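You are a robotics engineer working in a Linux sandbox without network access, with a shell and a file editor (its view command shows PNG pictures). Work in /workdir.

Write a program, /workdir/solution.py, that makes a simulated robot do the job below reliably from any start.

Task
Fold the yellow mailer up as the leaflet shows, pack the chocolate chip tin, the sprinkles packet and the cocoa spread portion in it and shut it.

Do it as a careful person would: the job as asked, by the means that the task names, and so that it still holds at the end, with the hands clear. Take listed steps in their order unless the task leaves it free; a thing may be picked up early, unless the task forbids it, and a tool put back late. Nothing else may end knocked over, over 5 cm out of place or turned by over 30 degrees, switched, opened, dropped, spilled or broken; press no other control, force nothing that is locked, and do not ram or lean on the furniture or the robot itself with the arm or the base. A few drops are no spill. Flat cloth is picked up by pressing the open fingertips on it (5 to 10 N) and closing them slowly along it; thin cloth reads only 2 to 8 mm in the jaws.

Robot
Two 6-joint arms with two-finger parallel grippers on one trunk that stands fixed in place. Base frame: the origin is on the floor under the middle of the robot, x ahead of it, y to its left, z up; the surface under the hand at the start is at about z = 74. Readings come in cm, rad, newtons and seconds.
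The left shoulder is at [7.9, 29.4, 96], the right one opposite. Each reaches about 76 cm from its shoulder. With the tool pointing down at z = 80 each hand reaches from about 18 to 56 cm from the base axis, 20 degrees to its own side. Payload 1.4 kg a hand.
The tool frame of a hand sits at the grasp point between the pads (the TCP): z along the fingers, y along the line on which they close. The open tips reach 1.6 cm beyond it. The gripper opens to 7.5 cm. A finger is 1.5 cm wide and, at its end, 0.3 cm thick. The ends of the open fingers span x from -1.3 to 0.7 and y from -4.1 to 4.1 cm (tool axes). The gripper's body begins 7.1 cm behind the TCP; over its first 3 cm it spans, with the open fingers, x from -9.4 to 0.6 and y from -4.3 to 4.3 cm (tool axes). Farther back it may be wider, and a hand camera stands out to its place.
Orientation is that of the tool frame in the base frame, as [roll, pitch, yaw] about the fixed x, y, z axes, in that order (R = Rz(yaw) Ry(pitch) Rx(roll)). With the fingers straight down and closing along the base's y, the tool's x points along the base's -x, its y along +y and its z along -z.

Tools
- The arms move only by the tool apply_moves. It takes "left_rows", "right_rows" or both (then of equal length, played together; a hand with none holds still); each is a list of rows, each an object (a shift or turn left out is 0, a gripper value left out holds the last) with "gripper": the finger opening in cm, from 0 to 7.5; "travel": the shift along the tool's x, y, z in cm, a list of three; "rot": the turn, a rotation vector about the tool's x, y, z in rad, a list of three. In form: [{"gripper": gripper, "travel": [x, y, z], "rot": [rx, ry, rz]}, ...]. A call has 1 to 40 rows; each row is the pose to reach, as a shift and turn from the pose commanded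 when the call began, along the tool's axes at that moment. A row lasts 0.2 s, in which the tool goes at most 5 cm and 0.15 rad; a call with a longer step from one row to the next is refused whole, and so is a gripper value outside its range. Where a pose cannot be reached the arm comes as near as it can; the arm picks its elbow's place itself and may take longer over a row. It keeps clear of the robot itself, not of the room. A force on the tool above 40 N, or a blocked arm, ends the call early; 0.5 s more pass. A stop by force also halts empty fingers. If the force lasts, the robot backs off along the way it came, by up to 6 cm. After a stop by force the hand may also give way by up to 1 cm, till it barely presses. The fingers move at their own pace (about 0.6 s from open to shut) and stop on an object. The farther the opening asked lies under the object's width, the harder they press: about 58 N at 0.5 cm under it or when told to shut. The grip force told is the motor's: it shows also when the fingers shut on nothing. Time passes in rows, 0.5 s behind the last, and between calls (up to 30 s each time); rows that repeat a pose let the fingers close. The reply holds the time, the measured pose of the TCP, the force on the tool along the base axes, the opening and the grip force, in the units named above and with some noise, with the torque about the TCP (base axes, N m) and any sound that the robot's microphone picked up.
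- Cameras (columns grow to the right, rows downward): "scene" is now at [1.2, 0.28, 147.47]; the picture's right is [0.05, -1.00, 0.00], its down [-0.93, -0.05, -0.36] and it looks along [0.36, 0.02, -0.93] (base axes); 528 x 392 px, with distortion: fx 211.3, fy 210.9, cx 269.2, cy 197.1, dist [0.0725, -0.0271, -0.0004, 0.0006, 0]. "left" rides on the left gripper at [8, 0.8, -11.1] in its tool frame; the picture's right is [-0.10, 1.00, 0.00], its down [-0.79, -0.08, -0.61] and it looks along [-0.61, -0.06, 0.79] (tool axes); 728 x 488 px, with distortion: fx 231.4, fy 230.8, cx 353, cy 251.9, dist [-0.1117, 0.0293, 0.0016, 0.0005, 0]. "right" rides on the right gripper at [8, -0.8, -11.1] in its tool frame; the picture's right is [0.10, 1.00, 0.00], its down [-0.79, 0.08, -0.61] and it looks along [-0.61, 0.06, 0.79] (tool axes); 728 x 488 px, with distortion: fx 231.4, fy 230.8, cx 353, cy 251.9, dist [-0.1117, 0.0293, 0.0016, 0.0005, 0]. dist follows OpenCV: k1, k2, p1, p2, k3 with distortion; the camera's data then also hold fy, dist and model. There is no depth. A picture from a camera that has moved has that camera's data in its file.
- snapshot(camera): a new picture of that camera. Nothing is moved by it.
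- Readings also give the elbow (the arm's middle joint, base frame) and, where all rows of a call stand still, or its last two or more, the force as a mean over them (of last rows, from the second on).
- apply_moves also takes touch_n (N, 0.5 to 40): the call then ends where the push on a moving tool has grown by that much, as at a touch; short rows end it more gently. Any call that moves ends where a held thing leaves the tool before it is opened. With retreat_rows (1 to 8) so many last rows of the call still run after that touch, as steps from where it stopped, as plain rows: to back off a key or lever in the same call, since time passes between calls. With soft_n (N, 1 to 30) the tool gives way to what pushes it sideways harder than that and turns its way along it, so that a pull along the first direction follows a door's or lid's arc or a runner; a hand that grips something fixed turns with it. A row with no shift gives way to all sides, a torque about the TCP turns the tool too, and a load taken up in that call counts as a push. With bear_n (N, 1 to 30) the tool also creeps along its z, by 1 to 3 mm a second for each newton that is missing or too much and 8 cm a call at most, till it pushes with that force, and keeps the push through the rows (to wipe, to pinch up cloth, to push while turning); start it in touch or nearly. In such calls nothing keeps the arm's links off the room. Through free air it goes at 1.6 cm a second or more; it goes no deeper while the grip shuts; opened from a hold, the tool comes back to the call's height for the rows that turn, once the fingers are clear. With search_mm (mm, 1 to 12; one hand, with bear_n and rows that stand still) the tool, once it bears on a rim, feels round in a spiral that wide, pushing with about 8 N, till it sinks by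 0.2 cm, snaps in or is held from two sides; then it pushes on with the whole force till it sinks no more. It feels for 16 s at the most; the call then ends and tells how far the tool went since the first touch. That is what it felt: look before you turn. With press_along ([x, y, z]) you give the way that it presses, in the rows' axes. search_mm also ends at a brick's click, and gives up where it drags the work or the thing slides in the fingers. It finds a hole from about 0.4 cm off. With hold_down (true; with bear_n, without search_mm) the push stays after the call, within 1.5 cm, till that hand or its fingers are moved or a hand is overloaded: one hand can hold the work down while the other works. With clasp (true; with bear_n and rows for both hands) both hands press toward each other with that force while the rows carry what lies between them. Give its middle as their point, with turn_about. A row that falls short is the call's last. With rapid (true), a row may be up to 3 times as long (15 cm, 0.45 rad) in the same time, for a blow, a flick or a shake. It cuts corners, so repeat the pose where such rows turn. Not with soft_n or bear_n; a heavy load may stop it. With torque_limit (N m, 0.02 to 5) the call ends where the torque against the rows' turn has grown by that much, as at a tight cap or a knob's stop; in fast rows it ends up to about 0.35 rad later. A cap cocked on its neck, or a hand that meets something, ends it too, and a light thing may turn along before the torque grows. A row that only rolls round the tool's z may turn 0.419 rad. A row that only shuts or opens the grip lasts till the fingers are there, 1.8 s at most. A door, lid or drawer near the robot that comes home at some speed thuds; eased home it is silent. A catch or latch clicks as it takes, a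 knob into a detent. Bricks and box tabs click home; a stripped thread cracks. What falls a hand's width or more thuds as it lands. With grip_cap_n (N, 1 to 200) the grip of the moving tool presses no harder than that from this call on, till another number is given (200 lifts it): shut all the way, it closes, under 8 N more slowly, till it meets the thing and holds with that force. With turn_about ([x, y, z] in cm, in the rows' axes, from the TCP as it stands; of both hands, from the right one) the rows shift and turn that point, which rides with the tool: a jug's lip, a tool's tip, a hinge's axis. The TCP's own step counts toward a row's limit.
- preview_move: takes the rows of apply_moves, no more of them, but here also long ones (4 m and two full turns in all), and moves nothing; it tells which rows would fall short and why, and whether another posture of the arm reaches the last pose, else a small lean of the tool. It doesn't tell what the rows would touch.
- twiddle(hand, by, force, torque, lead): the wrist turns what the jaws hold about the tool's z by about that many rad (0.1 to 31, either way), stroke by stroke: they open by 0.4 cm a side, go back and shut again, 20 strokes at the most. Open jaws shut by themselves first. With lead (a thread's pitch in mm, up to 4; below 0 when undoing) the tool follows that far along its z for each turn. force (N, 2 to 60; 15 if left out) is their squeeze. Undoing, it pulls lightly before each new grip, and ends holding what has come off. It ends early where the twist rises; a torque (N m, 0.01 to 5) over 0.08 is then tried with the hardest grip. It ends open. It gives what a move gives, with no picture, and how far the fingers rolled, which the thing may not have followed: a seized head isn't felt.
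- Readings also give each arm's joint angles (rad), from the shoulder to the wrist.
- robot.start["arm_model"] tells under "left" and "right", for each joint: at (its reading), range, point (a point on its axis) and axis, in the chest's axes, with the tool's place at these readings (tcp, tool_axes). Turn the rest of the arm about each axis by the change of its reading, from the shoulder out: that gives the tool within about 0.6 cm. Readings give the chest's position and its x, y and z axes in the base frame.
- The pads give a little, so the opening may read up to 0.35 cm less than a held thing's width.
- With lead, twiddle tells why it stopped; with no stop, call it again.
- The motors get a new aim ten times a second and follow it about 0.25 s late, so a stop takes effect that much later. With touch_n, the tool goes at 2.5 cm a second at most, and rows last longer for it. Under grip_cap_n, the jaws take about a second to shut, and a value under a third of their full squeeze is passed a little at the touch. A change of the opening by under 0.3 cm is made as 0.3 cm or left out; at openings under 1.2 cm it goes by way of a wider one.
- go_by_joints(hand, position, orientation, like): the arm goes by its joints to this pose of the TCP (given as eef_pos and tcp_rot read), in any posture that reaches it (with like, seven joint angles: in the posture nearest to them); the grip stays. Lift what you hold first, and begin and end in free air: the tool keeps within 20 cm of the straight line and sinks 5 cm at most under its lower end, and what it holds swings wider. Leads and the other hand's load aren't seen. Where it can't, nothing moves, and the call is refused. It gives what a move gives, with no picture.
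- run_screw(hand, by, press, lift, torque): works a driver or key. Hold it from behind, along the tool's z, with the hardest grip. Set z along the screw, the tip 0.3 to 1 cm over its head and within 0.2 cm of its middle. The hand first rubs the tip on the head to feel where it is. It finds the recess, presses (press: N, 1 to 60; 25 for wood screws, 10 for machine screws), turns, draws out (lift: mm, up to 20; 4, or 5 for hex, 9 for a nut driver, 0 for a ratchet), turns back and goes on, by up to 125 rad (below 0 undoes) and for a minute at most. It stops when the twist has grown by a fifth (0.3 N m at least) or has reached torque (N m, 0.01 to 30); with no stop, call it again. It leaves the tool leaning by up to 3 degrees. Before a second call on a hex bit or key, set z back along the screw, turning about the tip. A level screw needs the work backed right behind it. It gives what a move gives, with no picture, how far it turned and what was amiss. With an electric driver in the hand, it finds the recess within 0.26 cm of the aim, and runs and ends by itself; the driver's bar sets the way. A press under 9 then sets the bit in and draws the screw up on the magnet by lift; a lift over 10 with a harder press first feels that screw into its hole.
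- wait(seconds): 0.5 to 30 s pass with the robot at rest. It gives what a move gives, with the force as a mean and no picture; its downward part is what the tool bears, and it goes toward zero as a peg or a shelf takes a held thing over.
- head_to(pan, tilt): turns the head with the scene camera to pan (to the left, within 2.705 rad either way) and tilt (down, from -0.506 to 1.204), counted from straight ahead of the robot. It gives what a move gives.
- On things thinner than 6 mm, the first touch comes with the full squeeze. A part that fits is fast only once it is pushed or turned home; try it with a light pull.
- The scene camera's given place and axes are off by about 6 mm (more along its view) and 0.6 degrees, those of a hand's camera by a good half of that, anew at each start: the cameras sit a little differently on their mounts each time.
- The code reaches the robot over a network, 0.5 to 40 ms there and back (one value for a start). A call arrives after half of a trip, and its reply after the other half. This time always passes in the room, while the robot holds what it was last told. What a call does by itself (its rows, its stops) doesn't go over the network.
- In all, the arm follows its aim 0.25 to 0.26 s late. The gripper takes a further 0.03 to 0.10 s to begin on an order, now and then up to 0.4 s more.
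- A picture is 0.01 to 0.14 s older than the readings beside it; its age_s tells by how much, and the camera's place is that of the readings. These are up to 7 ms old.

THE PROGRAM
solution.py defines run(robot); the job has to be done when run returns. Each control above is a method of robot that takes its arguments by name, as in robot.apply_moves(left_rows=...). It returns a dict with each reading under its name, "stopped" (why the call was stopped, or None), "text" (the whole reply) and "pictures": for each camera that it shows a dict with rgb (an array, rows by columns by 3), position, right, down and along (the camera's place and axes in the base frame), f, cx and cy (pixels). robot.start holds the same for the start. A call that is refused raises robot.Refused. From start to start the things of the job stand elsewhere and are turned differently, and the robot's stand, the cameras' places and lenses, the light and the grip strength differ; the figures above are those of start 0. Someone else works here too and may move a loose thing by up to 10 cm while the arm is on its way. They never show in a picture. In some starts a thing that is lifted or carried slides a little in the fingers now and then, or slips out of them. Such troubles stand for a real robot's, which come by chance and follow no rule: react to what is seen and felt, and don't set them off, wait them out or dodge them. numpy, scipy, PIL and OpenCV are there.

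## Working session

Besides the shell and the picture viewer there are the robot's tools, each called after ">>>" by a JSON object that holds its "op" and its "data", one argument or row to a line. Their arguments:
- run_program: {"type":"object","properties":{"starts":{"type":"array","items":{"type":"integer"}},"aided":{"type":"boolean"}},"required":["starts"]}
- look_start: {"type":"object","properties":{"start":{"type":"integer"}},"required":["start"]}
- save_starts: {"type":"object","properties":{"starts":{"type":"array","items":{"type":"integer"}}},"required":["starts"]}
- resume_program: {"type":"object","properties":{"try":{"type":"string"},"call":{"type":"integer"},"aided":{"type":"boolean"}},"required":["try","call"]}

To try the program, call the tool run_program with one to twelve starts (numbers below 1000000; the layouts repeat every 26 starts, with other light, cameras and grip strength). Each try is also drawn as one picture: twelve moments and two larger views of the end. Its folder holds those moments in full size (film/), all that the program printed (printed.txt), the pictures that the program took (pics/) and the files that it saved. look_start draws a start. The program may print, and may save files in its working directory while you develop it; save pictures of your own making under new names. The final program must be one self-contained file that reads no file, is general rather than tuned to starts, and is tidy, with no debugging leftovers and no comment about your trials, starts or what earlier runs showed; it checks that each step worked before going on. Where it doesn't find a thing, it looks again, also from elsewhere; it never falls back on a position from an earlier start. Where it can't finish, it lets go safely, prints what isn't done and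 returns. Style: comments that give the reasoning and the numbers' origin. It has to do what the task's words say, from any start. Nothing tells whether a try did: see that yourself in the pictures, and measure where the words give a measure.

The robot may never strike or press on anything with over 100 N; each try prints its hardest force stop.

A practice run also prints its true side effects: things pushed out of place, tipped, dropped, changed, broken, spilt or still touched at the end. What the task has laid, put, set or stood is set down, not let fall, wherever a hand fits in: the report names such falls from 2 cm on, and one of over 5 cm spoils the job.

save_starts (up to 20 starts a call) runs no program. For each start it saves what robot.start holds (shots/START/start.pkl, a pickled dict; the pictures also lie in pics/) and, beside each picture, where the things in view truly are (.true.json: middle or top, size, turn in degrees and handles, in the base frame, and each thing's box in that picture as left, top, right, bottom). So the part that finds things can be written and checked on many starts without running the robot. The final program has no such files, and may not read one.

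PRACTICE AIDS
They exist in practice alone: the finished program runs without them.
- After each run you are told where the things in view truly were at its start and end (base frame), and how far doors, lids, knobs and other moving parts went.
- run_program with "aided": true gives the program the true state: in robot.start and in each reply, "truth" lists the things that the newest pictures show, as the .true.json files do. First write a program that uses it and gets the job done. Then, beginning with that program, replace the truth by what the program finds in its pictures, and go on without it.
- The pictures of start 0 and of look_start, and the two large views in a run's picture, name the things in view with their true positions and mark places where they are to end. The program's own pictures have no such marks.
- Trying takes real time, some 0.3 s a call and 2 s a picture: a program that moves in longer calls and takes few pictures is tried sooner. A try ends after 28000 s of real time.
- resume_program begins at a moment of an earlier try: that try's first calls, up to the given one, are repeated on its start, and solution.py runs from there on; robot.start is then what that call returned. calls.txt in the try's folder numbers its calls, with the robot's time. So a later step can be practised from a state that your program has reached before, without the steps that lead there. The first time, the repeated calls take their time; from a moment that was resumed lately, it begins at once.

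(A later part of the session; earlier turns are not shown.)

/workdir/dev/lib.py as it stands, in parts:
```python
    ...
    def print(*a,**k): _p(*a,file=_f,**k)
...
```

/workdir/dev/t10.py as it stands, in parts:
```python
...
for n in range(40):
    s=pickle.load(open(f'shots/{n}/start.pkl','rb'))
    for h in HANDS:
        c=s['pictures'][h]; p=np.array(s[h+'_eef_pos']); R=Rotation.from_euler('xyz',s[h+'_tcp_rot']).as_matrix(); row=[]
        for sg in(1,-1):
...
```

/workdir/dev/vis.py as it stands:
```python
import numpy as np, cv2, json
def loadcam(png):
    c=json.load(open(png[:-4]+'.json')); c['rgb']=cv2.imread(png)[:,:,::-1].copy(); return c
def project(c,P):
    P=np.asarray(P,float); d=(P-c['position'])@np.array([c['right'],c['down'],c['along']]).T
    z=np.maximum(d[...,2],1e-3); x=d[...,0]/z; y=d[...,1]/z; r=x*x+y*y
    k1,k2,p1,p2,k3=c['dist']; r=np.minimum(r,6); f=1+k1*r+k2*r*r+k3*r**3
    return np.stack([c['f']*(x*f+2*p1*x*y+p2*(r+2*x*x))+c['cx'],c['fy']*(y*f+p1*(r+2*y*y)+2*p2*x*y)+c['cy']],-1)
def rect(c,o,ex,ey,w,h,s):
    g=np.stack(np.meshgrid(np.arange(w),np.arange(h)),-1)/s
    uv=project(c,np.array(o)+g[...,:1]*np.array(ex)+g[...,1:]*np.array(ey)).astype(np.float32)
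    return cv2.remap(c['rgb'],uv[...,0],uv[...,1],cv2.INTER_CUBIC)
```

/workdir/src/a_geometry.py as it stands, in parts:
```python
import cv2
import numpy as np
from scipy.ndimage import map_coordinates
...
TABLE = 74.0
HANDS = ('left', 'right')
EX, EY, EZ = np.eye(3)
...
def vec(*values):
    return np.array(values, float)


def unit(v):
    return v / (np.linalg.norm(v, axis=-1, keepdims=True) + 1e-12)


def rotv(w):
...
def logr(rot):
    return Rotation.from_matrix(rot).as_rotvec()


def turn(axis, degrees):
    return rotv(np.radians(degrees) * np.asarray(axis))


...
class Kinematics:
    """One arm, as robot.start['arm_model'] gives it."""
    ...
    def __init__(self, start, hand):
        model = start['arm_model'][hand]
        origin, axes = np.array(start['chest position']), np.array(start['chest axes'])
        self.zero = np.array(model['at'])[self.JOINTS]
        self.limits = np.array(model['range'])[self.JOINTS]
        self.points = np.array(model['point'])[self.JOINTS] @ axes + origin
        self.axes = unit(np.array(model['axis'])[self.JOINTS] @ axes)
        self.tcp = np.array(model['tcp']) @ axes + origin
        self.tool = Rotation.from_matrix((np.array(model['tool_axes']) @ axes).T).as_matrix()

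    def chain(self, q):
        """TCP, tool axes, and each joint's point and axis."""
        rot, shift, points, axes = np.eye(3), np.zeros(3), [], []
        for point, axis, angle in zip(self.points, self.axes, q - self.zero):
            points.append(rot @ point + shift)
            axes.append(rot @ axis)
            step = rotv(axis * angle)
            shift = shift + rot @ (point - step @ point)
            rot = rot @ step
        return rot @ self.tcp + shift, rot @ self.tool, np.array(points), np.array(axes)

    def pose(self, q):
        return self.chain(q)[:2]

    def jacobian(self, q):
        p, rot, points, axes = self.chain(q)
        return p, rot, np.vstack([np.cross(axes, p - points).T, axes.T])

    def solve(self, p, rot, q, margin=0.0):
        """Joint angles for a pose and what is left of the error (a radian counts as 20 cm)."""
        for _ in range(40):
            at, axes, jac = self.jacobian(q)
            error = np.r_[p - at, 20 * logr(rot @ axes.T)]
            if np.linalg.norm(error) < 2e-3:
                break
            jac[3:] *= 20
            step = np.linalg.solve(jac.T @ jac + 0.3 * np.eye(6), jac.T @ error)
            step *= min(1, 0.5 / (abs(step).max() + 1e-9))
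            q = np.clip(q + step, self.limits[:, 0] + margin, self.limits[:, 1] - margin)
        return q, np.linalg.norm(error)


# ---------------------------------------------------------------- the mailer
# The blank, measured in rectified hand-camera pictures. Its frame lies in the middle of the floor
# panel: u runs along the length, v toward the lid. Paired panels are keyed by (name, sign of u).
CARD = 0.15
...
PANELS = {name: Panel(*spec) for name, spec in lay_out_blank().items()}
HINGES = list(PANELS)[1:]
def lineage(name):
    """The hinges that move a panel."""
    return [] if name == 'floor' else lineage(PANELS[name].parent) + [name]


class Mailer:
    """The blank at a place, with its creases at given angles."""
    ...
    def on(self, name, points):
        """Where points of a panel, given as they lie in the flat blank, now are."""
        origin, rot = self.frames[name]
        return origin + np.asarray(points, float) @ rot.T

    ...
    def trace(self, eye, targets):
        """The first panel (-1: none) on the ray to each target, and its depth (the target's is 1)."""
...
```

View /workdir/v/a.png

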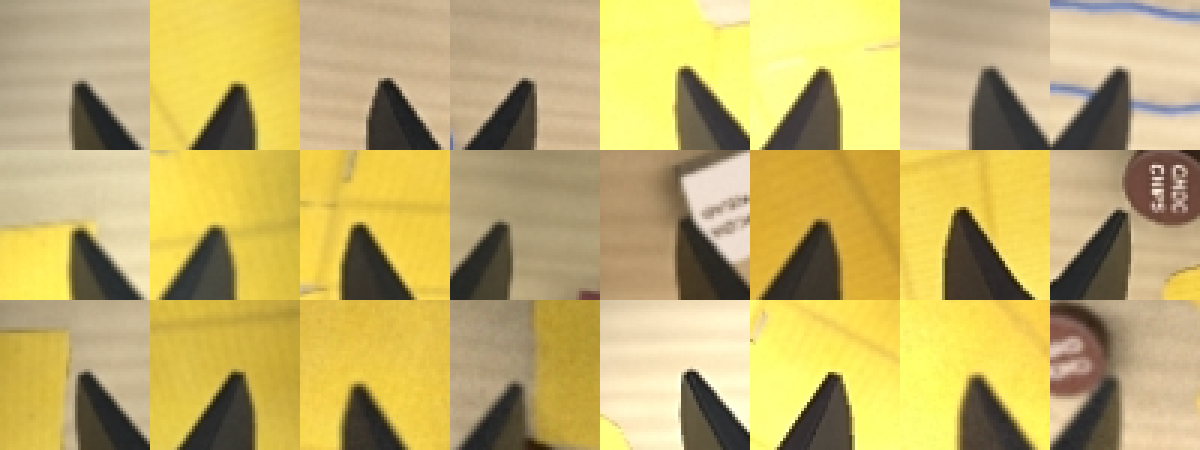

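```bash
cd /workdir; cat > src/b_vision.py <<'E'


# ---------------------------------------------------------------- pictures
class View:
    """A picture with its lens and the best guess of the camera's pose."""

    def __init__(self, camera, picture, joints=None):
        self.camera, self.joints, self.rgb = camera, joints, picture['rgb']
        self.told = (np.array(picture['position'], float),
                     np.array([picture['right'], picture['down'], picture['along']]).T)
        self.eye, self.axes = self.told
        self.focal = vec(picture['f'], picture.get('fy', picture['f']))
        self.middle = vec(picture['cx'], picture['cy'])
        self.dist = np.array(picture.get('dist', [0] * 5), float)
        self.size = self.rgb.shape[1::-1]
        smooth = cv2.GaussianBlur(self.rgb.astype(np.float32), (0, 0), 0.7)
        red, green, blue = smooth.transpose(2, 0, 1)
        self.light = smooth.max(2)
        # The card reads 0.6 to 0.9 in any light, the wooden top 0.15 to 0.35, grey things 0.
        self.yellow = (np.minimum(red, 1.15 * green) - blue) / (red + 20)

    def project(self, points):
        local = (np.asarray(points, float) - self.eye) @ self.axes
        xy = local[..., :2] / np.maximum(local[..., 2:], 0.05)
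        x, y = xy[..., 0], xy[..., 1]
        k1, k2, p1, p2, k3 = self.dist
        r = np.minimum(x * x + y * y, 4.5)      # the lens model holds only inside the picture
        radial = 1 + k1 * r + k2 * r * r + k3 * r ** 3
        bent = np.stack([x * radial + 2 * p1 * x * y + p2 * (r + 2 * x * x),
                         y * radial + p1 * (r + 2 * y * y) + 2 * p2 * x * y], -1)
        return bent * self.focal + self.middle

    def sees(self, points, border=2):
        pixels = self.project(points)
        ahead = (points - self.eye) @ self.axes[:, 2] > 3
        return ahead & ((pixels >= border) & (pixels < np.array(self.size) - border)).all(-1)

    @staticmethod
    def read(image, pixels):
        return map_coordinates(image, [pixels[..., 1], pixels[..., 0]], order=1, cval=0.0)

    def from_above(self, image, xs, ys, z=TABLE):
        """The picture laid out on a level plane, rows along x; and where it is in view."""
        grid = np.stack(np.meshgrid(xs, ys, [z], indexing='ij'), -1)[:, :, 0]
        pixels = self.project(grid).astype(np.float32)
        return cv2.remap(image, pixels[..., 0], pixels[..., 1], cv2.INTER_LINEAR), self.sees(grid)


def sample_edges():
    """Points every 0.5 cm along the panels' edges, as (panel, point, direction)."""
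    owners, points, ways = [], [], []
    for i, (name, panel) in enumerate(PANELS.items()):
        for corner, side in zip(panel.corners, panel.sides):
            length = np.linalg.norm(side)
            if length < 1:
                continue
            for t in np.linspace(0.3, length - 0.3, int(2 * length)) / length:
                point = corner + t * side
                if name == 'front' and abs(point[0]) < 1.5 and point[1] < -11:
                    continue        # the thumb notch
                owners.append(i)
                points.append(point)
                ways.append(side / length)
    return np.array(owners), np.array(points), np.array(ways)


EDGE_OWNER, EDGE_POINT, EDGE_WAY = sample_edges()
MOVES = np.array([[hinge in lineage(name) for hinge in HINGES] for name in PANELS])
DARK = 75       # brightness under which a pixel is taken for a gripper, which may hide anything


class Tracker:
    """One Kalman filter over the mailer's pose, its crease angles, and the errors of the cameras
    and arms. Fitting the mailer's edges in a hand picture thus also tells where that hand truly is.
    """
    POSE, ANGLES, HEAD = slice(0, 6), slice(6, 22), slice(22, 28)
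    SIZE = 76
    # Links give way under load, in rad per N m (fitted to pictures of a pressing hand).
    FLEX = vec(0.65, 0.65, 0.65, 5.7, 5.7, 5.7) / 1000
    MIDDLE = vec(40, 0, TABLE)

    def __init__(self, start):
        self.kin = {hand: Kinematics(start, hand) for hand in HANDS}
        self.x, spread = np.zeros(self.SIZE), np.zeros(self.SIZE)
        self.x[2] = TABLE + CARD / 2
        spread[self.POSE], spread[self.ANGLES] = [3, 3, 0.03, 0.002, 0.002, 0.1], 0.002
        spread[self.HEAD] = [0.6, 0.6, 1.0] + [0.01] * 3
        self.parts, self.lens, self.last_joints = {}, {}, {}
        for hand, first in zip(HANDS, (28, 52)):
            # Joint zeros, the arm's foot, the camera's mount, and the rest, which varies with posture.
            part = {key: slice(first + 6 * i, first + 6 * i + 6)
                    for i, key in enumerate(('joints', 'foot', 'mount', 'local'))}
            spread[part['joints']] = np.radians([1, 1, 1.5, 2.5, 2, 2.5])
            spread[part['foot']] = [0.8] * 3 + [0.01] * 3
            spread[part['mount']] = [0.3] * 3 + [0.006] * 3
            spread[part['local']] = [0.15] * 3 + [0.005] * 3
            self.parts[hand] = part
            p = np.array(start[hand + '_eef_pos'])
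            rot = Rotation.from_euler('xyz', start[hand + '_tcp_rot']).as_matrix()
            eye, axes = View(hand, start['pictures'][hand]).told
            self.lens[hand] = ((eye - p) @ rot, rot.T @ axes)
        self.spread = spread
        self.cov = np.diag(spread ** 2)
        # The fingertips are known to be only some millimetres off over the table.
        for hand, side in zip(HANDS, (1, -1)):
            kin = self.kin[hand]
            q, _ = kin.solve(vec(42, 10 * side, 80), np.diag([-1.0, 1, -1]), kin.zero)
            self.update(self.tool(hand, q)[2][:3], kin.pose(q)[0] - self.tool(hand, q)[0], 0.4)

    def update(self, jac, error, sigma):
        gain = self.cov @ jac.T @ np.linalg.inv(jac @ self.cov @ jac.T + sigma ** 2 * np.eye(len(jac)))
        self.x = self.x + gain @ error
        self.cov = self.cov - gain @ jac @ self.cov

    def assume(self, index, value, sigma):
        self.x[index] = value
        self.cov[index, :] = self.cov[:, index] = 0
        self.cov[index, index] = sigma ** 2

    def expect_pose(self, centre, yaw, shift, swing):
        for index, value, sigma in ((0, centre[0], shift), (1, centre[1], shift),
                                    (5, np.radians(yaw), np.radians(swing))):
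            self.assume(index, value, sigma)

    def expect_angle(self, name, angle, sigma):
        self.assume(6 + HINGES.index(name), np.radians(angle), np.radians(sigma))

    def loosen(self, shift, swing, bend=0.0):
        """The mailer has been touched and may have moved by about this much."""
        self.cov[[0, 1, 5], [0, 1, 5]] += vec(shift, shift, np.radians(swing)) ** 2
        self.cov[range(6, 22), range(6, 22)] += np.radians(bend) ** 2

    def doubt(self, name):
        index = 6 + HINGES.index(name)
        return np.degrees(np.sqrt(self.cov[index, index]))

    def mailer(self):
        x = self.x
        return Mailer(x[:3].copy(), rotv(vec(x[3], x[4], 0)) @ rotv(vec(0, 0, x[5])),
                      dict(zip(HINGES, np.degrees(x[self.ANGLES]))))

    def sag(self, hand, q, force):
        """How far the links bend under the gripper's weight (10 N) and its push on the world."""
        p, rot, points, axes = self.kin[hand].chain(q)
        moments = np.cross(p - 8 * rot[:, 2] - points, -10 * EZ) - np.cross(p - points, force)
        return self.FLEX * (moments * axes).sum(1) / 100

    def tool(self, hand, q, force=np.zeros(3)):
        """The true TCP and tool axes at these readings, and how they shift and turn with the state."""
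        part = self.parts[hand]
        foot, local = self.x[part['foot']], self.x[part['local']]
        p, rot, jac = self.kin[hand].jacobian(q + self.x[part['joints']] + self.sag(hand, q, force))
        twist = np.zeros((6, self.SIZE))
        twist[:, part['joints']] = jac
        twist[:, part['foot']] = twist[:, part['local']] = np.eye(6)
        twist[:3, part['foot'].start + 3:part['foot'].stop] = np.cross(np.eye(3), p - self.MIDDLE).T
        return (p + foot[:3] + np.cross(foot[3:], p - self.MIDDLE) + local[:3],
                rotv(foot[3:] + local[3:]) @ rot, twist)

    def joints_for(self, hand, p, rot, q, force=np.zeros(3)):
        """The readings at which the tool truly has this pose, and the error that is left."""
        part = self.parts[hand]
        foot, local = self.x[part['foot']], self.x[part['local']]
        offset = self.x[part['joints']] + self.sag(hand, q, force)
        q, error = self.kin[hand].solve(p - foot[:3] - np.cross(foot[3:], p - self.MIDDLE) - local[:3],
                                        rotv(-foot[3:] - local[3:]) @ rot, q + offset, margin=0.05)
        return q - offset, error

    def place(self, view):
        """Give a view its best pose; returns how that shifts and turns with the state."""
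        if view.camera == 'scene':
            eye, axes = view.told
            error, twist = self.x[self.HEAD], np.zeros((6, self.SIZE))
            view.eye, view.axes = eye + axes @ error[:3], axes @ rotv(error[3:])
            twist[:, self.HEAD] = np.kron(np.eye(2), axes)
            return twist
        p, rot, twist = self.tool(view.camera, *view.joints)
        (eye, axes), mount = self.lens[view.camera], self.parts[view.camera]['mount']
        view.eye = p + rot @ (eye + self.x[mount][:3])
        view.axes = rot @ rotv(self.x[mount][3:]) @ axes
        twist[:3] += np.cross(twist[3:].T, view.eye - p).T
        twist[:, mount] = np.kron(np.eye(2), rot)
        return twist

    def new_posture(self, hand, q):
        """The posture's own error is forgotten over about a radian of joint travel."""
        keep = np.exp(-np.linalg.norm(q - self.last_joints.get(hand, q)))
        self.last_joints[hand], part = q, self.parts[hand]['local']
        self.x[part] *= keep
        self.cov[part, :] *= keep
        self.cov[:, part] *= keep
        self.cov[part, part] += np.diag((1 - keep ** 2) * self.spread[part] ** 2)

    def find_fingertips(self, view, opening):
        """The fingertips ride with the camera, so their place in the picture shows its mount."""
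        hand, found = view.camera, 0
        for side in (1, -1):
            twist = self.place(view)
            p, rot, tool_twist = self.tool(hand, *view.joints)
            tip = p + rot @ vec(0.6, side * (opening / 2 + 0.2), 1.6)
            pixel = view.project(tip)
            x, y = np.round(pixel).astype(int) - 18
            patch = cv2.resize(view.light[y:y + 36, x:x + 36], None, fx=4, fy=4)
            bright, dark = np.median(patch[:16]), np.percentile(patch[100:], 10)
            _, labels = cv2.connectedComponents((patch < (bright + dark) / 2).astype(np.uint8))
            rows, columns = np.nonzero(labels == np.bincount(labels[-1])[1:].argmax() + 1
                                       if labels[-1].any() else labels < 0)
            if bright < dark + 70 or not len(rows) or not 8 < rows.min() < 120:
                continue
            if np.ptp(columns[rows < rows.min() + 16]) > 44:
                continue        # something dark lies right behind the tip
            seen = vec(columns[rows < rows.min() + 8].mean() + 0.5, rows.min()) / 4 - 0.5 + (x, y)
            slope = (view.project(tip + 0.01 * np.eye(3)) - pixel).T / 0.01
            motion = (tool_twist[:3] + np.cross(tool_twist[3:].T, tip - p).T
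                      - twist[:3] - np.cross(twist[3:].T, tip - view.eye).T)
            self.update(slope @ motion, seen - pixel, 0.7)
            found += 1
        return found == 2

    def edge_errors(self, view, mailer, cov, widest):
        """How far the picture's card edges lie from the model's, in pixels across the edge."""
        twist = self.place(view)
        rots = np.array([mailer.frames[name][1] for name in PANELS])[EDGE_OWNER]
        origins = np.array([mailer.frames[name][0] for name in PANELS])[EDGE_OWNER]
        points = origins + np.einsum('nij,nj->ni', rots, EDGE_POINT)
        keep = np.nonzero(view.sees(points))[0]
        points, rots, owner = points[keep], rots[keep], EDGE_OWNER[keep]
        ways = np.einsum('nij,nj->ni', rots, EDGE_WAY[keep])
        across = unit(np.cross(ways, points - view.eye))
        across *= np.sign((across * np.cross(ways, rots[:, :, 2])).sum(1))[:, None]
        pixel_size = np.linalg.norm(points - view.eye, axis=1) / view.focal[0]
        step = across * pixel_size[:, None]
        inside, _ = mailer.trace(view.eye, points - 1.5 * step)
        outside = np.maximum(mailer.trace(view.eye, points + 1.5 * step)[0],
                             mailer.trace(view.eye, points + 4 * step)[0])
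        keep = (inside == owner) & (outside < 0)
        points, rots, owner, ways, step, pixel_size = (
            a[keep] for a in (points, rots, owner, ways, step, pixel_size))

        pixels = view.project(points)
        slope = np.stack([view.project(points + 0.01 * e) - pixels for e in np.eye(3)], -1) / 0.01
        along = np.einsum('nij,nj->ni', slope, ways)
        normal = unit(along[:, ::-1] * [-1, 1])
        normal *= np.sign(np.einsum('ni,nij,nj->n', normal, slope, step))[:, None]
        pull = np.einsum('ni,nij->nj', normal, slope)
        jac = -np.c_[pull, np.cross(points - view.eye, pull)] @ twist
        jac[:, self.POSE] = np.c_[pull, np.cross(points - mailer.centre, pull)]
        for i, name in enumerate(HINGES):
            panel = PANELS[name]
            lever = np.cross(points - mailer.on(name, panel.crease), pull)
            jac[:, 6 + i] = MOVES[owner, i] * (lever @ (mailer.frames[name][1] @ panel.axis))

        reach = np.clip(2.5 * np.sqrt(((jac @ cov) * jac).sum(1)) + 2, 3, widest)
        offsets = np.arange(-widest - 2, widest + 2.1, 0.5)
        line = pixels[:, None] + offsets[:, None] * normal[:, None]
        yellow, light = view.read(view.yellow, line), view.read(view.light, line)
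        drop = yellow[:, :-4] - yellow[:, 4:]
        lit = np.minimum(light[:, :-8], light[:, 8:]) > DARK
        drop = drop[:, 2:-2] * (lit & (yellow[:, :-8] > 0.45) & (yellow[:, 8:] < 0.5))
        offsets = offsets[4:-4]
        score = drop * np.exp(-(offsets / reach[:, None]) ** 2) * (abs(offsets) <= reach[:, None])
        best, each = np.clip(score.argmax(1), 1, len(offsets) - 2), np.arange(len(points))
        before, peak, after = (drop[each, best + k] for k in (-1, 0, 1))
        error = offsets[best] + 0.5 * np.clip(
            0.5 * (before - after) / np.minimum(before - 2 * peak + after, -1e-6), -1, 1)
        error -= CARD / 2 * abs((pull * rots[:, :, 2]).sum(1))
        good = (peak > 0.1) & (score.max(1) > 0)
        # Half a pixel of noise and half a millimetre of model error.
        sigma = np.hypot(0.5, 0.05 / pixel_size)
        return jac[good], error[good], sigma[good], reach[good], owner[good]

    def fit(self, views):
        """Fit the state to the card's edges, searching ever closer to them."""
        prior, knowledge, cov = self.x.copy(), np.linalg.inv(self.cov), self.cov
        for share, widest in ((1, 36), (0.4, 24), (0.15, 16), (0.05, 10), (0.01, 6), (0, 4), (0, 4)):
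            mailer = self.mailer()
            found = [self.edge_errors(view, mailer, share * self.cov + cov * (share < 1), widest)
                     for view in views]
            jac, error, sigma, reach, owner = (np.concatenate(a) for a in zip(*found))
            step, scale = np.zeros(self.SIZE), np.maximum(sigma, reach / 4)
            for _ in range(8):
                # Neighbouring points err alike, so about five count as one.
                weight = 0.2 / (scale ** 2 + (error - jac @ step) ** 2)
                info = knowledge + (jac.T * weight) @ jac
                step = np.linalg.solve(info, jac.T @ (weight * error) + knowledge @ (prior - self.x))
            self.x, cov = self.x + step, np.linalg.inv(info)
        self.cov = (cov + cov.T) / 2
        for view in views:
            self.place(view)
        return int((abs(error - jac @ step) < 2 * scale).sum())


def card_evidence(view):
    """+1 where the picture is yellow, -1 where it is something else, 0 where it is dark."""
    return np.clip((view.yellow - 0.48) * 10, -1, 1) * (view.light > DARK)


def search_flat_blank(view):
    """Centre, yaw and match (1: all yellow) of the flat blank, by trying every place and turn."""
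    cell = 0.5
    xs, ys = np.arange(-10, 115, cell), np.arange(-75, 75, cell)
    evidence, seen = view.from_above(card_evidence(view).astype(np.float32), xs, ys)
    evidence, half, best = evidence * seen, int(30 / cell), (-1, None, None)
    for yaw in range(-180, 180, 4):
        shape = np.zeros((2 * half + 1, 2 * half + 1), np.float32)
        for panel in PANELS.values():
            corners = (panel.corners @ turn(EZ, yaw).T)[:, 1::-1] / cell + half
            cv2.fillConvexPoly(shape, np.round(corners * 16).astype(np.int32), 1, shift=4)
        match = cv2.matchTemplate(evidence, shape, cv2.TM_CCORR) / shape.sum()
        i, j = np.unravel_index(match.argmax(), match.shape)
        if match[i, j] > best[0]:
            best = (match[i, j], vec(xs[i + half], ys[j + half]), yaw)
    return best
E
cat > dev/t11.py <<'E'
exec(open('src/a_geometry.py').read()); exec(open('src/b_vision.py').read()); exec(open('dev/vis.py').read())
import pickle,glob,time
np.set_printoptions(precision=2,suppress=True,linewidth=200)
st=pickle.load(open('shots/4/start.pkl','rb')); T=Tracker(st)
for i,(c,c2,l) in enumerate(pickle.load(open('v/cams017.pkl','rb'))):
    h=l['snap']; t0=time.time()
    if h=='scene':
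        v=View(h,c)
        if i==0: m,ce,yaw=search_flat_blank(v); print(m,ce,yaw); T.expect_pose(ce,yaw,1.5,3)
        T.place(v); q=None
    else:
        q=np.array(l['last'][h+'_joint angles'])[Kinematics.JOINTS]; F=-np.array(l['last'][h+'_wrist_force'])*(l['last'][h+'_wrist_force'][2]>8)
        v=View(h,c,(q,F)); T.new_posture(h,q)
        if l['last'][h+'_width']>7: T.find_fingertips(v,l['last'][h+'_width'])
    m=T.mailer(); tipb=lambda: (lambda p,R,_: T.mailer().axes.T@(p+1.6*R[:,2]-T.mailer().centre))(*T.tool(h,q,F)) if q is not None else vec(0)
    a=tipb(); n=T.fit([v]); m=T.mailer()
    print(i,h,n,m.centre,round(m.yaw,1),'tip',tipb(),'change',tipb()-a,round(time.time()-t0,2))
for h in HANDS: print({k:T.x[s] for k,s in T.parts[h].items()})
E
python3 dev/t11.py
```

```text
0.9399307 [44.  3.] -96
0 scene 281 [43.07  2.56 74.08] -94.0 tip [0.] change [0.] 0.16
1 left 259 [42.79  2.09 74.08] -93.9 tip [-11.99  -3.41  16.38] change [-0.63  0.3  -0.16] 0.07
2 left 217 [42.58  2.06 74.08] -93.9 tip [-4.06 -6.61  8.87] change [-0.22  0.24 -0.  ] 0.06
3 left 187 [42.56  2.13 74.08] -93.7 tip [-13.72   6.41   7.41] change [ 0.42 -0.17  0.03] 0.06
4 left 189 [42.55  2.14 74.08] -93.7 tip [-8.31  0.95  7.03] change [0.05 0.02 0.02] 0.06
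5 left 165 [42.54  2.13 74.08] -93.7 tip [-3.49  6.96  8.88] change [-0.26 -0.05 -0.06] 0.06
6 left 216 [42.54  2.12 74.08] -93.8 tip [-8.22  0.65  7.51] change [ 0.04 -0.04 -0.06] 0.06
7 left 159 [42.54  2.1  74.08] -93.7 tip [-1.42  0.81  7.51] change [-0.08 -0.14 -0.06] 0.05
8 left 185 [42.5   2.11 74.08] -93.7 tip [-4.12 -1.1   6.58] change [0.05 0.23 0.03] 0.06
9 left 178 [42.49  2.12 74.08] -93.7 tip [-6.34 13.97 10.34] change [ 0.23 -0.21  0.01] 0.05
10 left 177 [42.49  2.12 74.08] -93.7 tip [-5.65 -9.34  7.56] change [-0.03  0.06 -0.1 ] 0.06
11 left 167 [42.49  2.12 74.08] -93.7 tip [-13.32 -13.37   8.05] change [0.19 0.14 0.03] 0.06
12 left 233 [42.49  2.12 74.08] -93.7 tip [-12.77   0.2    4.56] change [-0.01 -0.08  0.07] 0.06
13 left 177 [42.49  2.11 74.08] -93.7 tip [-13.11   0.47   2.71] change [-0.14  0.1   0.06] 0.06
14 left 128 [42.5   2.1  74.08] -93.7 tip [-13.26   0.38   0.08] change [-0.05 -0.06 -0.01] 0.06
15 left 132 [42.5   2.1  74.08] -93.7 tip [-13.3    0.39   0.03] change [ 0.02 -0.03  0.03] 0.06
16 left 224 [42.52  2.09 74.08] -93.7 tip [-13.24   0.35   7.43] change [ 0.01  0.19 -0.09] 0.06
17 scene 254 [42.53  2.09 74.08] -93.6 tip [0.] change [0.] 0.05
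18 right 261 [42.69  2.16 74.08] -93.5 tip [16.66 -1.9  16.47] change [ 0.2  -0.44  0.04] 0.06
19 right 206 [42.64  2.19 74.08] -93.5 tip [ 8.72 -6.11  8.94] change [ 0.18  0.11 -0.04] 0.06
20 right 185 [42.65  2.21 74.08] -93.5 tip [17.45  8.37  8.62] change [-0.09 -0.29  0.06] 0.06
21 right 212 [42.65  2.2  74.08] -93.5 tip [12.97  2.02  7.23] change [ 0.09  0.   -0.15] 0.07
22 right 186 [42.61  2.17 74.08] -93.5 tip [7.16 7.49 8.95] change [ 0.26 -0.03 -0.02] 0.06
23 right 230 [42.61  2.18 74.08] -93.5 tip [12.56  1.71  7.79] change [-0.02  0.02 -0.05] 0.06
24 right 193 [42.62  2.18 74.08] -93.5 tip [5.55 1.16 7.79] change [-0.1  -0.04  0.13] 0.06
25 right 186 [42.61  2.17 74.08] -93.5 tip [ 8.46 -0.93  7.08] change [-0.05  0.12  0.02] 0.06
26 right 184 [42.6   2.17 74.08] -93.5 tip [ 9.43 14.48 11.21] change [-0.22 -0.18  0.01] 0.06
27 right 163 [42.6   2.17 74.08] -93.5 tip [10.71 -8.28  7.88] change [-0.1   0.04  0.02] 0.05
28 right 154 [42.6   2.17 74.08] -93.5 tip [ 18.9  -11.74   8.  ] change [-0.12  0.13  0.08] 0.06
29 right 248 [42.61  2.17 74.08] -93.5 tip [17.34  1.89  4.89] change [ 0.05 -0.09 -0.06] 0.06
30 right 157 [42.61  2.17 74.08] -93.5 tip [17.36  2.35  2.58] change [0.08 0.02 0.01] 0.06
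31 right 134 [42.6   2.17 74.08] -93.5 tip [17.51  2.19  0.02] change [0.  0.  0.1] 0.05
32 right 137 [42.6   2.17 74.08] -93.5 tip [17.56  2.21  0.13] change [-0.01 -0.02  0.  ] 0.06
33 right 216 [42.61  2.17 74.08] -93.5 tip [17.46  2.09  7.41] change [ 0.06  0.11 -0.12] 0.06
34 scene 271 [42.61  2.17 74.08] -93.5 tip [0.] change [0.] 0.05
{'joints': array([ 0.  , -0.  ,  0.02,  0.04, -0.  , -0.03]), 'foot': array([ 1.26, -0.37,  0.04,  0.  , -0.01, -0.01]), 'mount': array([ 0.04, -0.08, -0.26,  0.01, -0.  ,  0.  ]), 'local': array([ 0.16,  0.08, -0.01, -0.  , -0.  ,  0.  ])}
{'joints': array([-0.  , -0.  ,  0.01,  0.  , -0.  ,  0.02]), 'foot': array([ 0.14,  0.16,  0.1 , -0.  , -0.01, -0.  ]), 'mount': array([ 0.31,  0.23, -0.31, -0.  ,  0.  , -0.01]), 'local': array([ 0.08, -0.11, -0.04, -0.  ,  0.  , -0.  ])}
```

```bash
cd /workdir; cat > dev/t12.py <<'E'
exec(open('src/a_geometry.py').read()); exec(open('src/b_vision.py').read())
import pickle
T=[]
xs=np.arange(90,10,-.5); ys=np.arange(60,-60,-.5)
for n in range(26):
    s=pickle.load(open(f'shots/{n}/start.pkl','rb')); v=View('scene',s['pictures']['scene'])
    im,seen=v.from_above(v.rgb,xs,ys); im=im.copy()
    for x in(20,30,40): im[int((90-x)*2),::4]=(255,0,0)
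    cv2.putText(im,str(n),(2,14),0,.5,(0,0,255),2); T.append(im)
T+=[T[0]*0]*4
cv2.imwrite('v/a.png',np.vstack([np.hstack(T[i:i+6]) for i in range(0,30,6)])[:,:,::-1])
# plate: view of run 017 on planes
exec(open('dev/vis.py').read()); import glob
c=loadcam(glob.glob('runs/017*/pics/087_right.png')[0]); v=View('right',c); print(v.eye)
s=pickle.load(open('shots/4/start.pkl','rb')); w=View('scene',loadcam(glob.glob('runs/017*/pics/002_scene.png')[0]))
def ray(v,px):
    x=cv2.undistortPoints(np.array([[px]],float),np.array([[v.focal[0],0,v.middle[0]],[0,v.focal[1],v.middle[1]],[0,0,1]]),v.dist)[0,0]; return v.axes@vec(*x,1)
for px in ((332,277),(331,297),(0,365),(100,335),(80,440),(200,375)):
    r=ray(v,(727-px[0],487-px[1])); print(px,[(v.eye+r*(x-v.eye[0])/r[0]).round(1) for x in(12,14,16)])
cv2.imwrite('v/b.png',cv2.resize(w.rgb,None,fx=1.5,fy=1.5)[:,:,::-1]); print(w.eye,[w.project(vec(x,0,z)).round()*1.5 for x,z in((12,89.9),(14,89.9),(16,89.9),(24,74))])
E
python3 dev/t12.py
```

```text
[ 30.92 -25.79  90.87]
(332, 277) [array([12. , 63.4, 84.7]), array([14. , 54. , 85.3]), array([16. , 44.6, 86. ])]
(331, 297) [array([12. , 65.4, 76.7]), array([14. , 55.8, 78.2]), array([16. , 46.1, 79.7])]
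(0, 365) [array([ 12. , -14.5,  84. ]), array([ 14. , -15.7,  84.7]), array([ 16. , -16.9,  85.4])]
(100, 335) [array([ 12. , -11.4,  84.1]), array([ 14. , -12.9,  84.8]), array([ 16. , -14.4,  85.5])]
(80, 440) [array([ 12. , -10.7,  77.4]), array([ 14. , -12.3,  78.8]), array([ 16. , -13.9,  80.2])]
(200, 375) [array([12. , -1.4, 76.7]), array([14. , -4. , 78.2]), array([16. , -6.5, 79.7])]
[  2.18   0.72 148.32] [array([415.5, 421.5]), array([415.5, 408. ]), array([417., 396.]), array([418.5, 375. ])]
```

View /workdir/v/a.png

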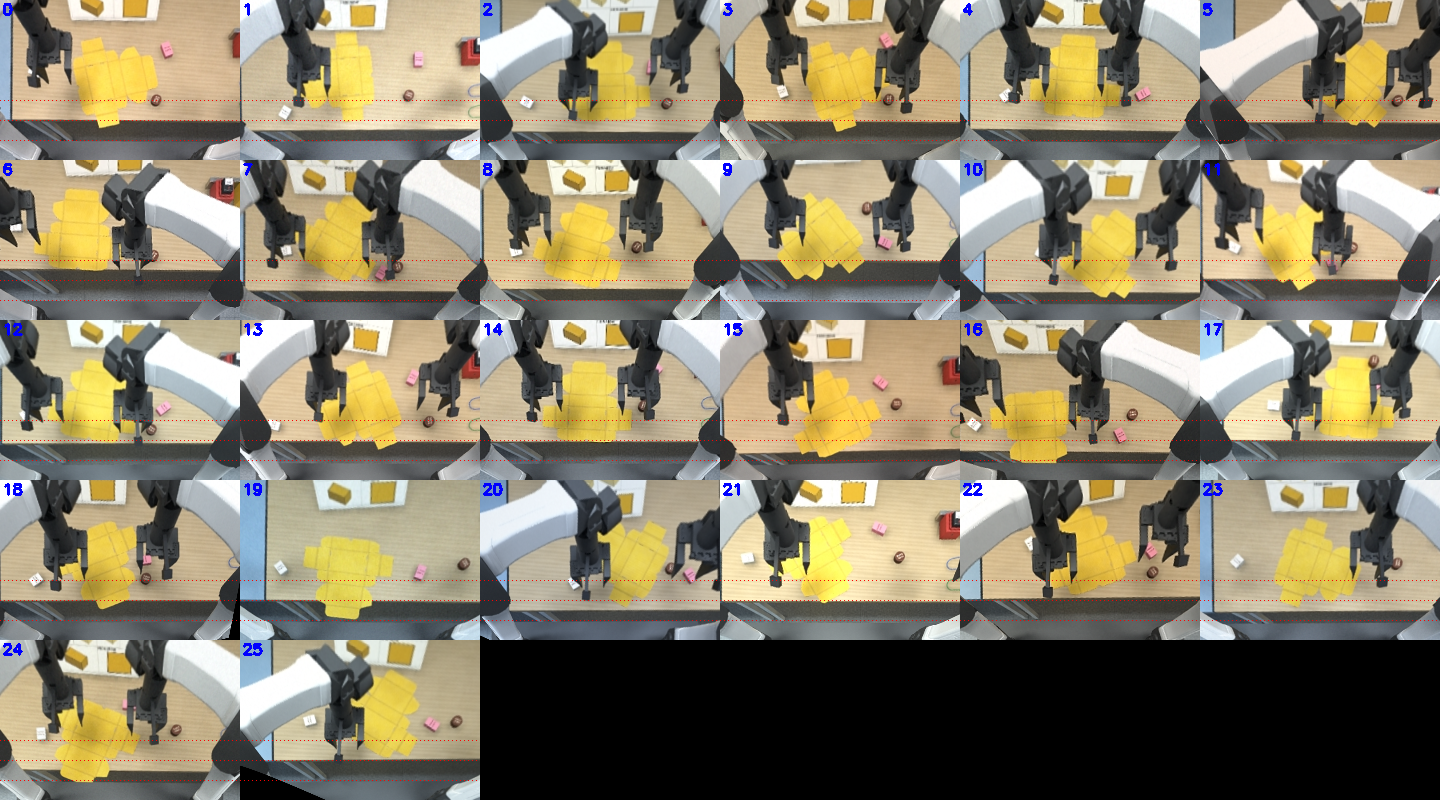

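View /workdir/v/b.png

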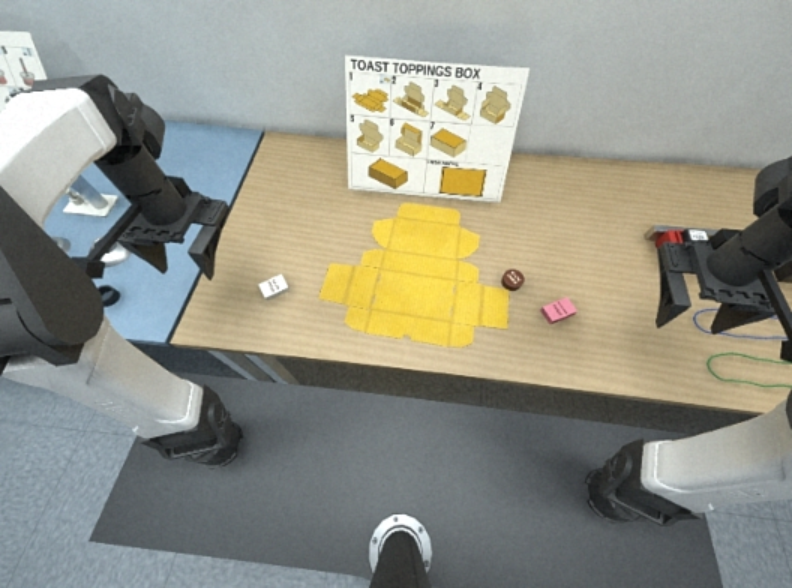

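```bash
cd /workdir
python3 - <<'E'
s=open('/workdir/src/a_geometry.py').read()
a=s.index("    def chain(self, q):")
s=s[:a-1]+'''        # For the closed-form solution: joints 2 to 4 swing in one upright plane, in which points are
        # complex numbers, and the last two axes cross in the wrist.
        up = self.axes[0] * np.sign(self.axes[0][2])
        self.plane = np.array([unit(np.cross(self.axes[1], up)), self.axes[1], up])
        wrist = self.points[5] + self.axes[5] * ((self.points[4] - self.points[5]) @ self.axes[5])
        self.wrist_in_tool = (wrist - self.tcp) @ self.tool
        self.knots = [complex(*(self.plane @ (p - self.points[0]))[::2])
                      for p in (*self.points[1:4], wrist)]
        self.hand = self.plane @ self.tool
        self.fifth = self.plane @ self.axes[4]

'''+s[a:]
a=s.index("    def solve(self"); b=s.index("# ---------------------------------------------------------------- the mailer")
s=s[:a]+'''    def solve(self, p, rot):
        """Joint angles for a pose, and the room left to the nearest limit (below 0: out of reach)."""
        x, y, z = self.plane @ (p + rot @ self.wrist_in_tool - self.points[0])
        swing = math.atan2(y, x)
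        hand = rotv((0, 0, -swing)) @ self.plane @ rot
        pitch = complex(*hand[::2, 2]) / complex(*self.hand[::2, 2])
        pitch /= abs(pitch) + 1e-12
        shoulder, elbow, cuff, wrist = self.knots
        upper, fore = elbow - shoulder, cuff - elbow
        span = complex(math.hypot(x, y), z) + (cuff - wrist) * pitch - shoulder
        cos = (abs(span) ** 2 - abs(upper) ** 2 - abs(fore) ** 2) / (2 * abs(upper) * abs(fore))
        bend = cmath.rect(1, -math.acos(min(1, max(-1, cos)))) / (fore / upper) * abs(fore / upper)
        lift = cmath.phase(span / (upper + fore * bend))
        fifth = complex(*self.fifth[::2]) * pitch
        across, before = hand[0] * fifth.real + hand[2] * fifth.imag, self.fifth @ self.hand
        q = self.zero + (
            swing * np.sign(self.axes[0][2]), -lift, -cmath.phase(bend),
            lift + cmath.phase(bend) - cmath.phase(pitch),
            (math.asin(min(1, max(-1, hand[1, 2]))) - math.asin(self.hand[1, 2]))
            * np.sign(np.cross(self.fifth, self.hand[:, 2])[1]),
            (math.atan2(before[1], before[0]) - math.atan2(across[1], across[0]))
            * np.sign(self.axes[5] @ self.tool[:, 2]))
        middle = self.limits.mean(1)
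        q = (q - middle + np.pi) % (2 * np.pi) - np.pi + middle
        return q, min((q - self.limits[:, 0]).min(), (self.limits[:, 1] - q).min(), 3 * (0.95 - cos))


'''+s[b:]
s=s.replace("import cv2\n","import cmath\nimport math\n\nimport cv2\n",1)
open('/workdir/src/a_geometry.py','w').write(s)
s=open('/workdir/src/b_vision.py').read()
s=s.replace("np.diag([-1.0, 1, -1]), kin.zero)","np.diag([-1.0, 1, -1]))")
a=s.index("    def joints_for(self"); b=s.index("    def place(self")
s=s[:a]+'''    def joints_for(self, hand, p, rot, force=np.zeros(3)):
        """The readings at which the tool truly has this pose, and the room to the joints' limits."""
        part = self.parts[hand]
        foot, local = self.x[part['foot']], self.x[part['local']]
        q, room = self.kin[hand].solve(p - foot[:3] - np.cross(foot[3:], p - self.MIDDLE) - local[:3],
                                       rotv(-foot[3:] - local[3:]) @ rot)
        return q - self.x[part['joints']] - self.sag(hand, q, force), room

'''+s[b:]
open('/workdir/src/b_vision.py','w').write(s)
E
cat > dev/t13.py <<'E'
exec(open('src/a_geometry.py').read())
import pickle,time
rng=np.random.default_rng(0)
for n in(4,19,7):
  st=pickle.load(open(f'shots/{n}/start.pkl','rb'))
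  for h in HANDS:
    k=Kinematics(st,h); E=[]; t0=time.time()
    for i in range(300):
        q=rng.uniform([-1,-.5,.6,-1.4,.3,-2],[1.5,1.5,2.4,1.4,2.8,2]); p,R=k.pose(q); q2,room=k.solve(p,R); p2,R2=k.pose(q2)
        E.append([np.linalg.norm(p-p2),np.degrees(np.linalg.norm(logr(R.T@R2))),abs(q-q2).max(),room])
    print(n,h,np.percentile(E,[1,50,97],axis=0).round(3).tolist(),(time.time()-t0)/300)
E
python3 dev/t13.py
```

```text
4 left [[0.0, 0.0, 0.0, 0.03], [0.002, 0.002, 0.0, 0.403], [0.003, 0.004, 0.0, 1.024]] 0.00030451218287150066
4 right [[0.003, 0.0, 0.0, 0.039], [0.003, 0.001, 0.0, 0.414], [0.004, 0.002, 0.001, 1.045]] 0.00030492385228474936
19 left [[0.0, 0.002, 0.0, -0.134], [0.003, 0.004, 0.0, 0.41], [0.005, 0.006, 0.001, 0.999]] 0.00029784520467122396
19 right [[0.004, 0.0, 0.0, -0.001], [0.005, 0.003, 0.0, 0.422], [0.006, 0.006, 0.001, 0.992]] 0.0002928622563680013
7 left [[0.006, 0.0, 0.0, 0.068], [0.007, 0.001, 0.0, 0.403], [0.008, 0.002, 0.001, 1.043]] 0.0002992049853006999
7 right [[0.0, 0.0, 0.0, 0.05], [0.002, 0.001, 0.0, 0.431], [0.003, 0.002, 0.0, 1.074]] 0.00030049006144205727
```

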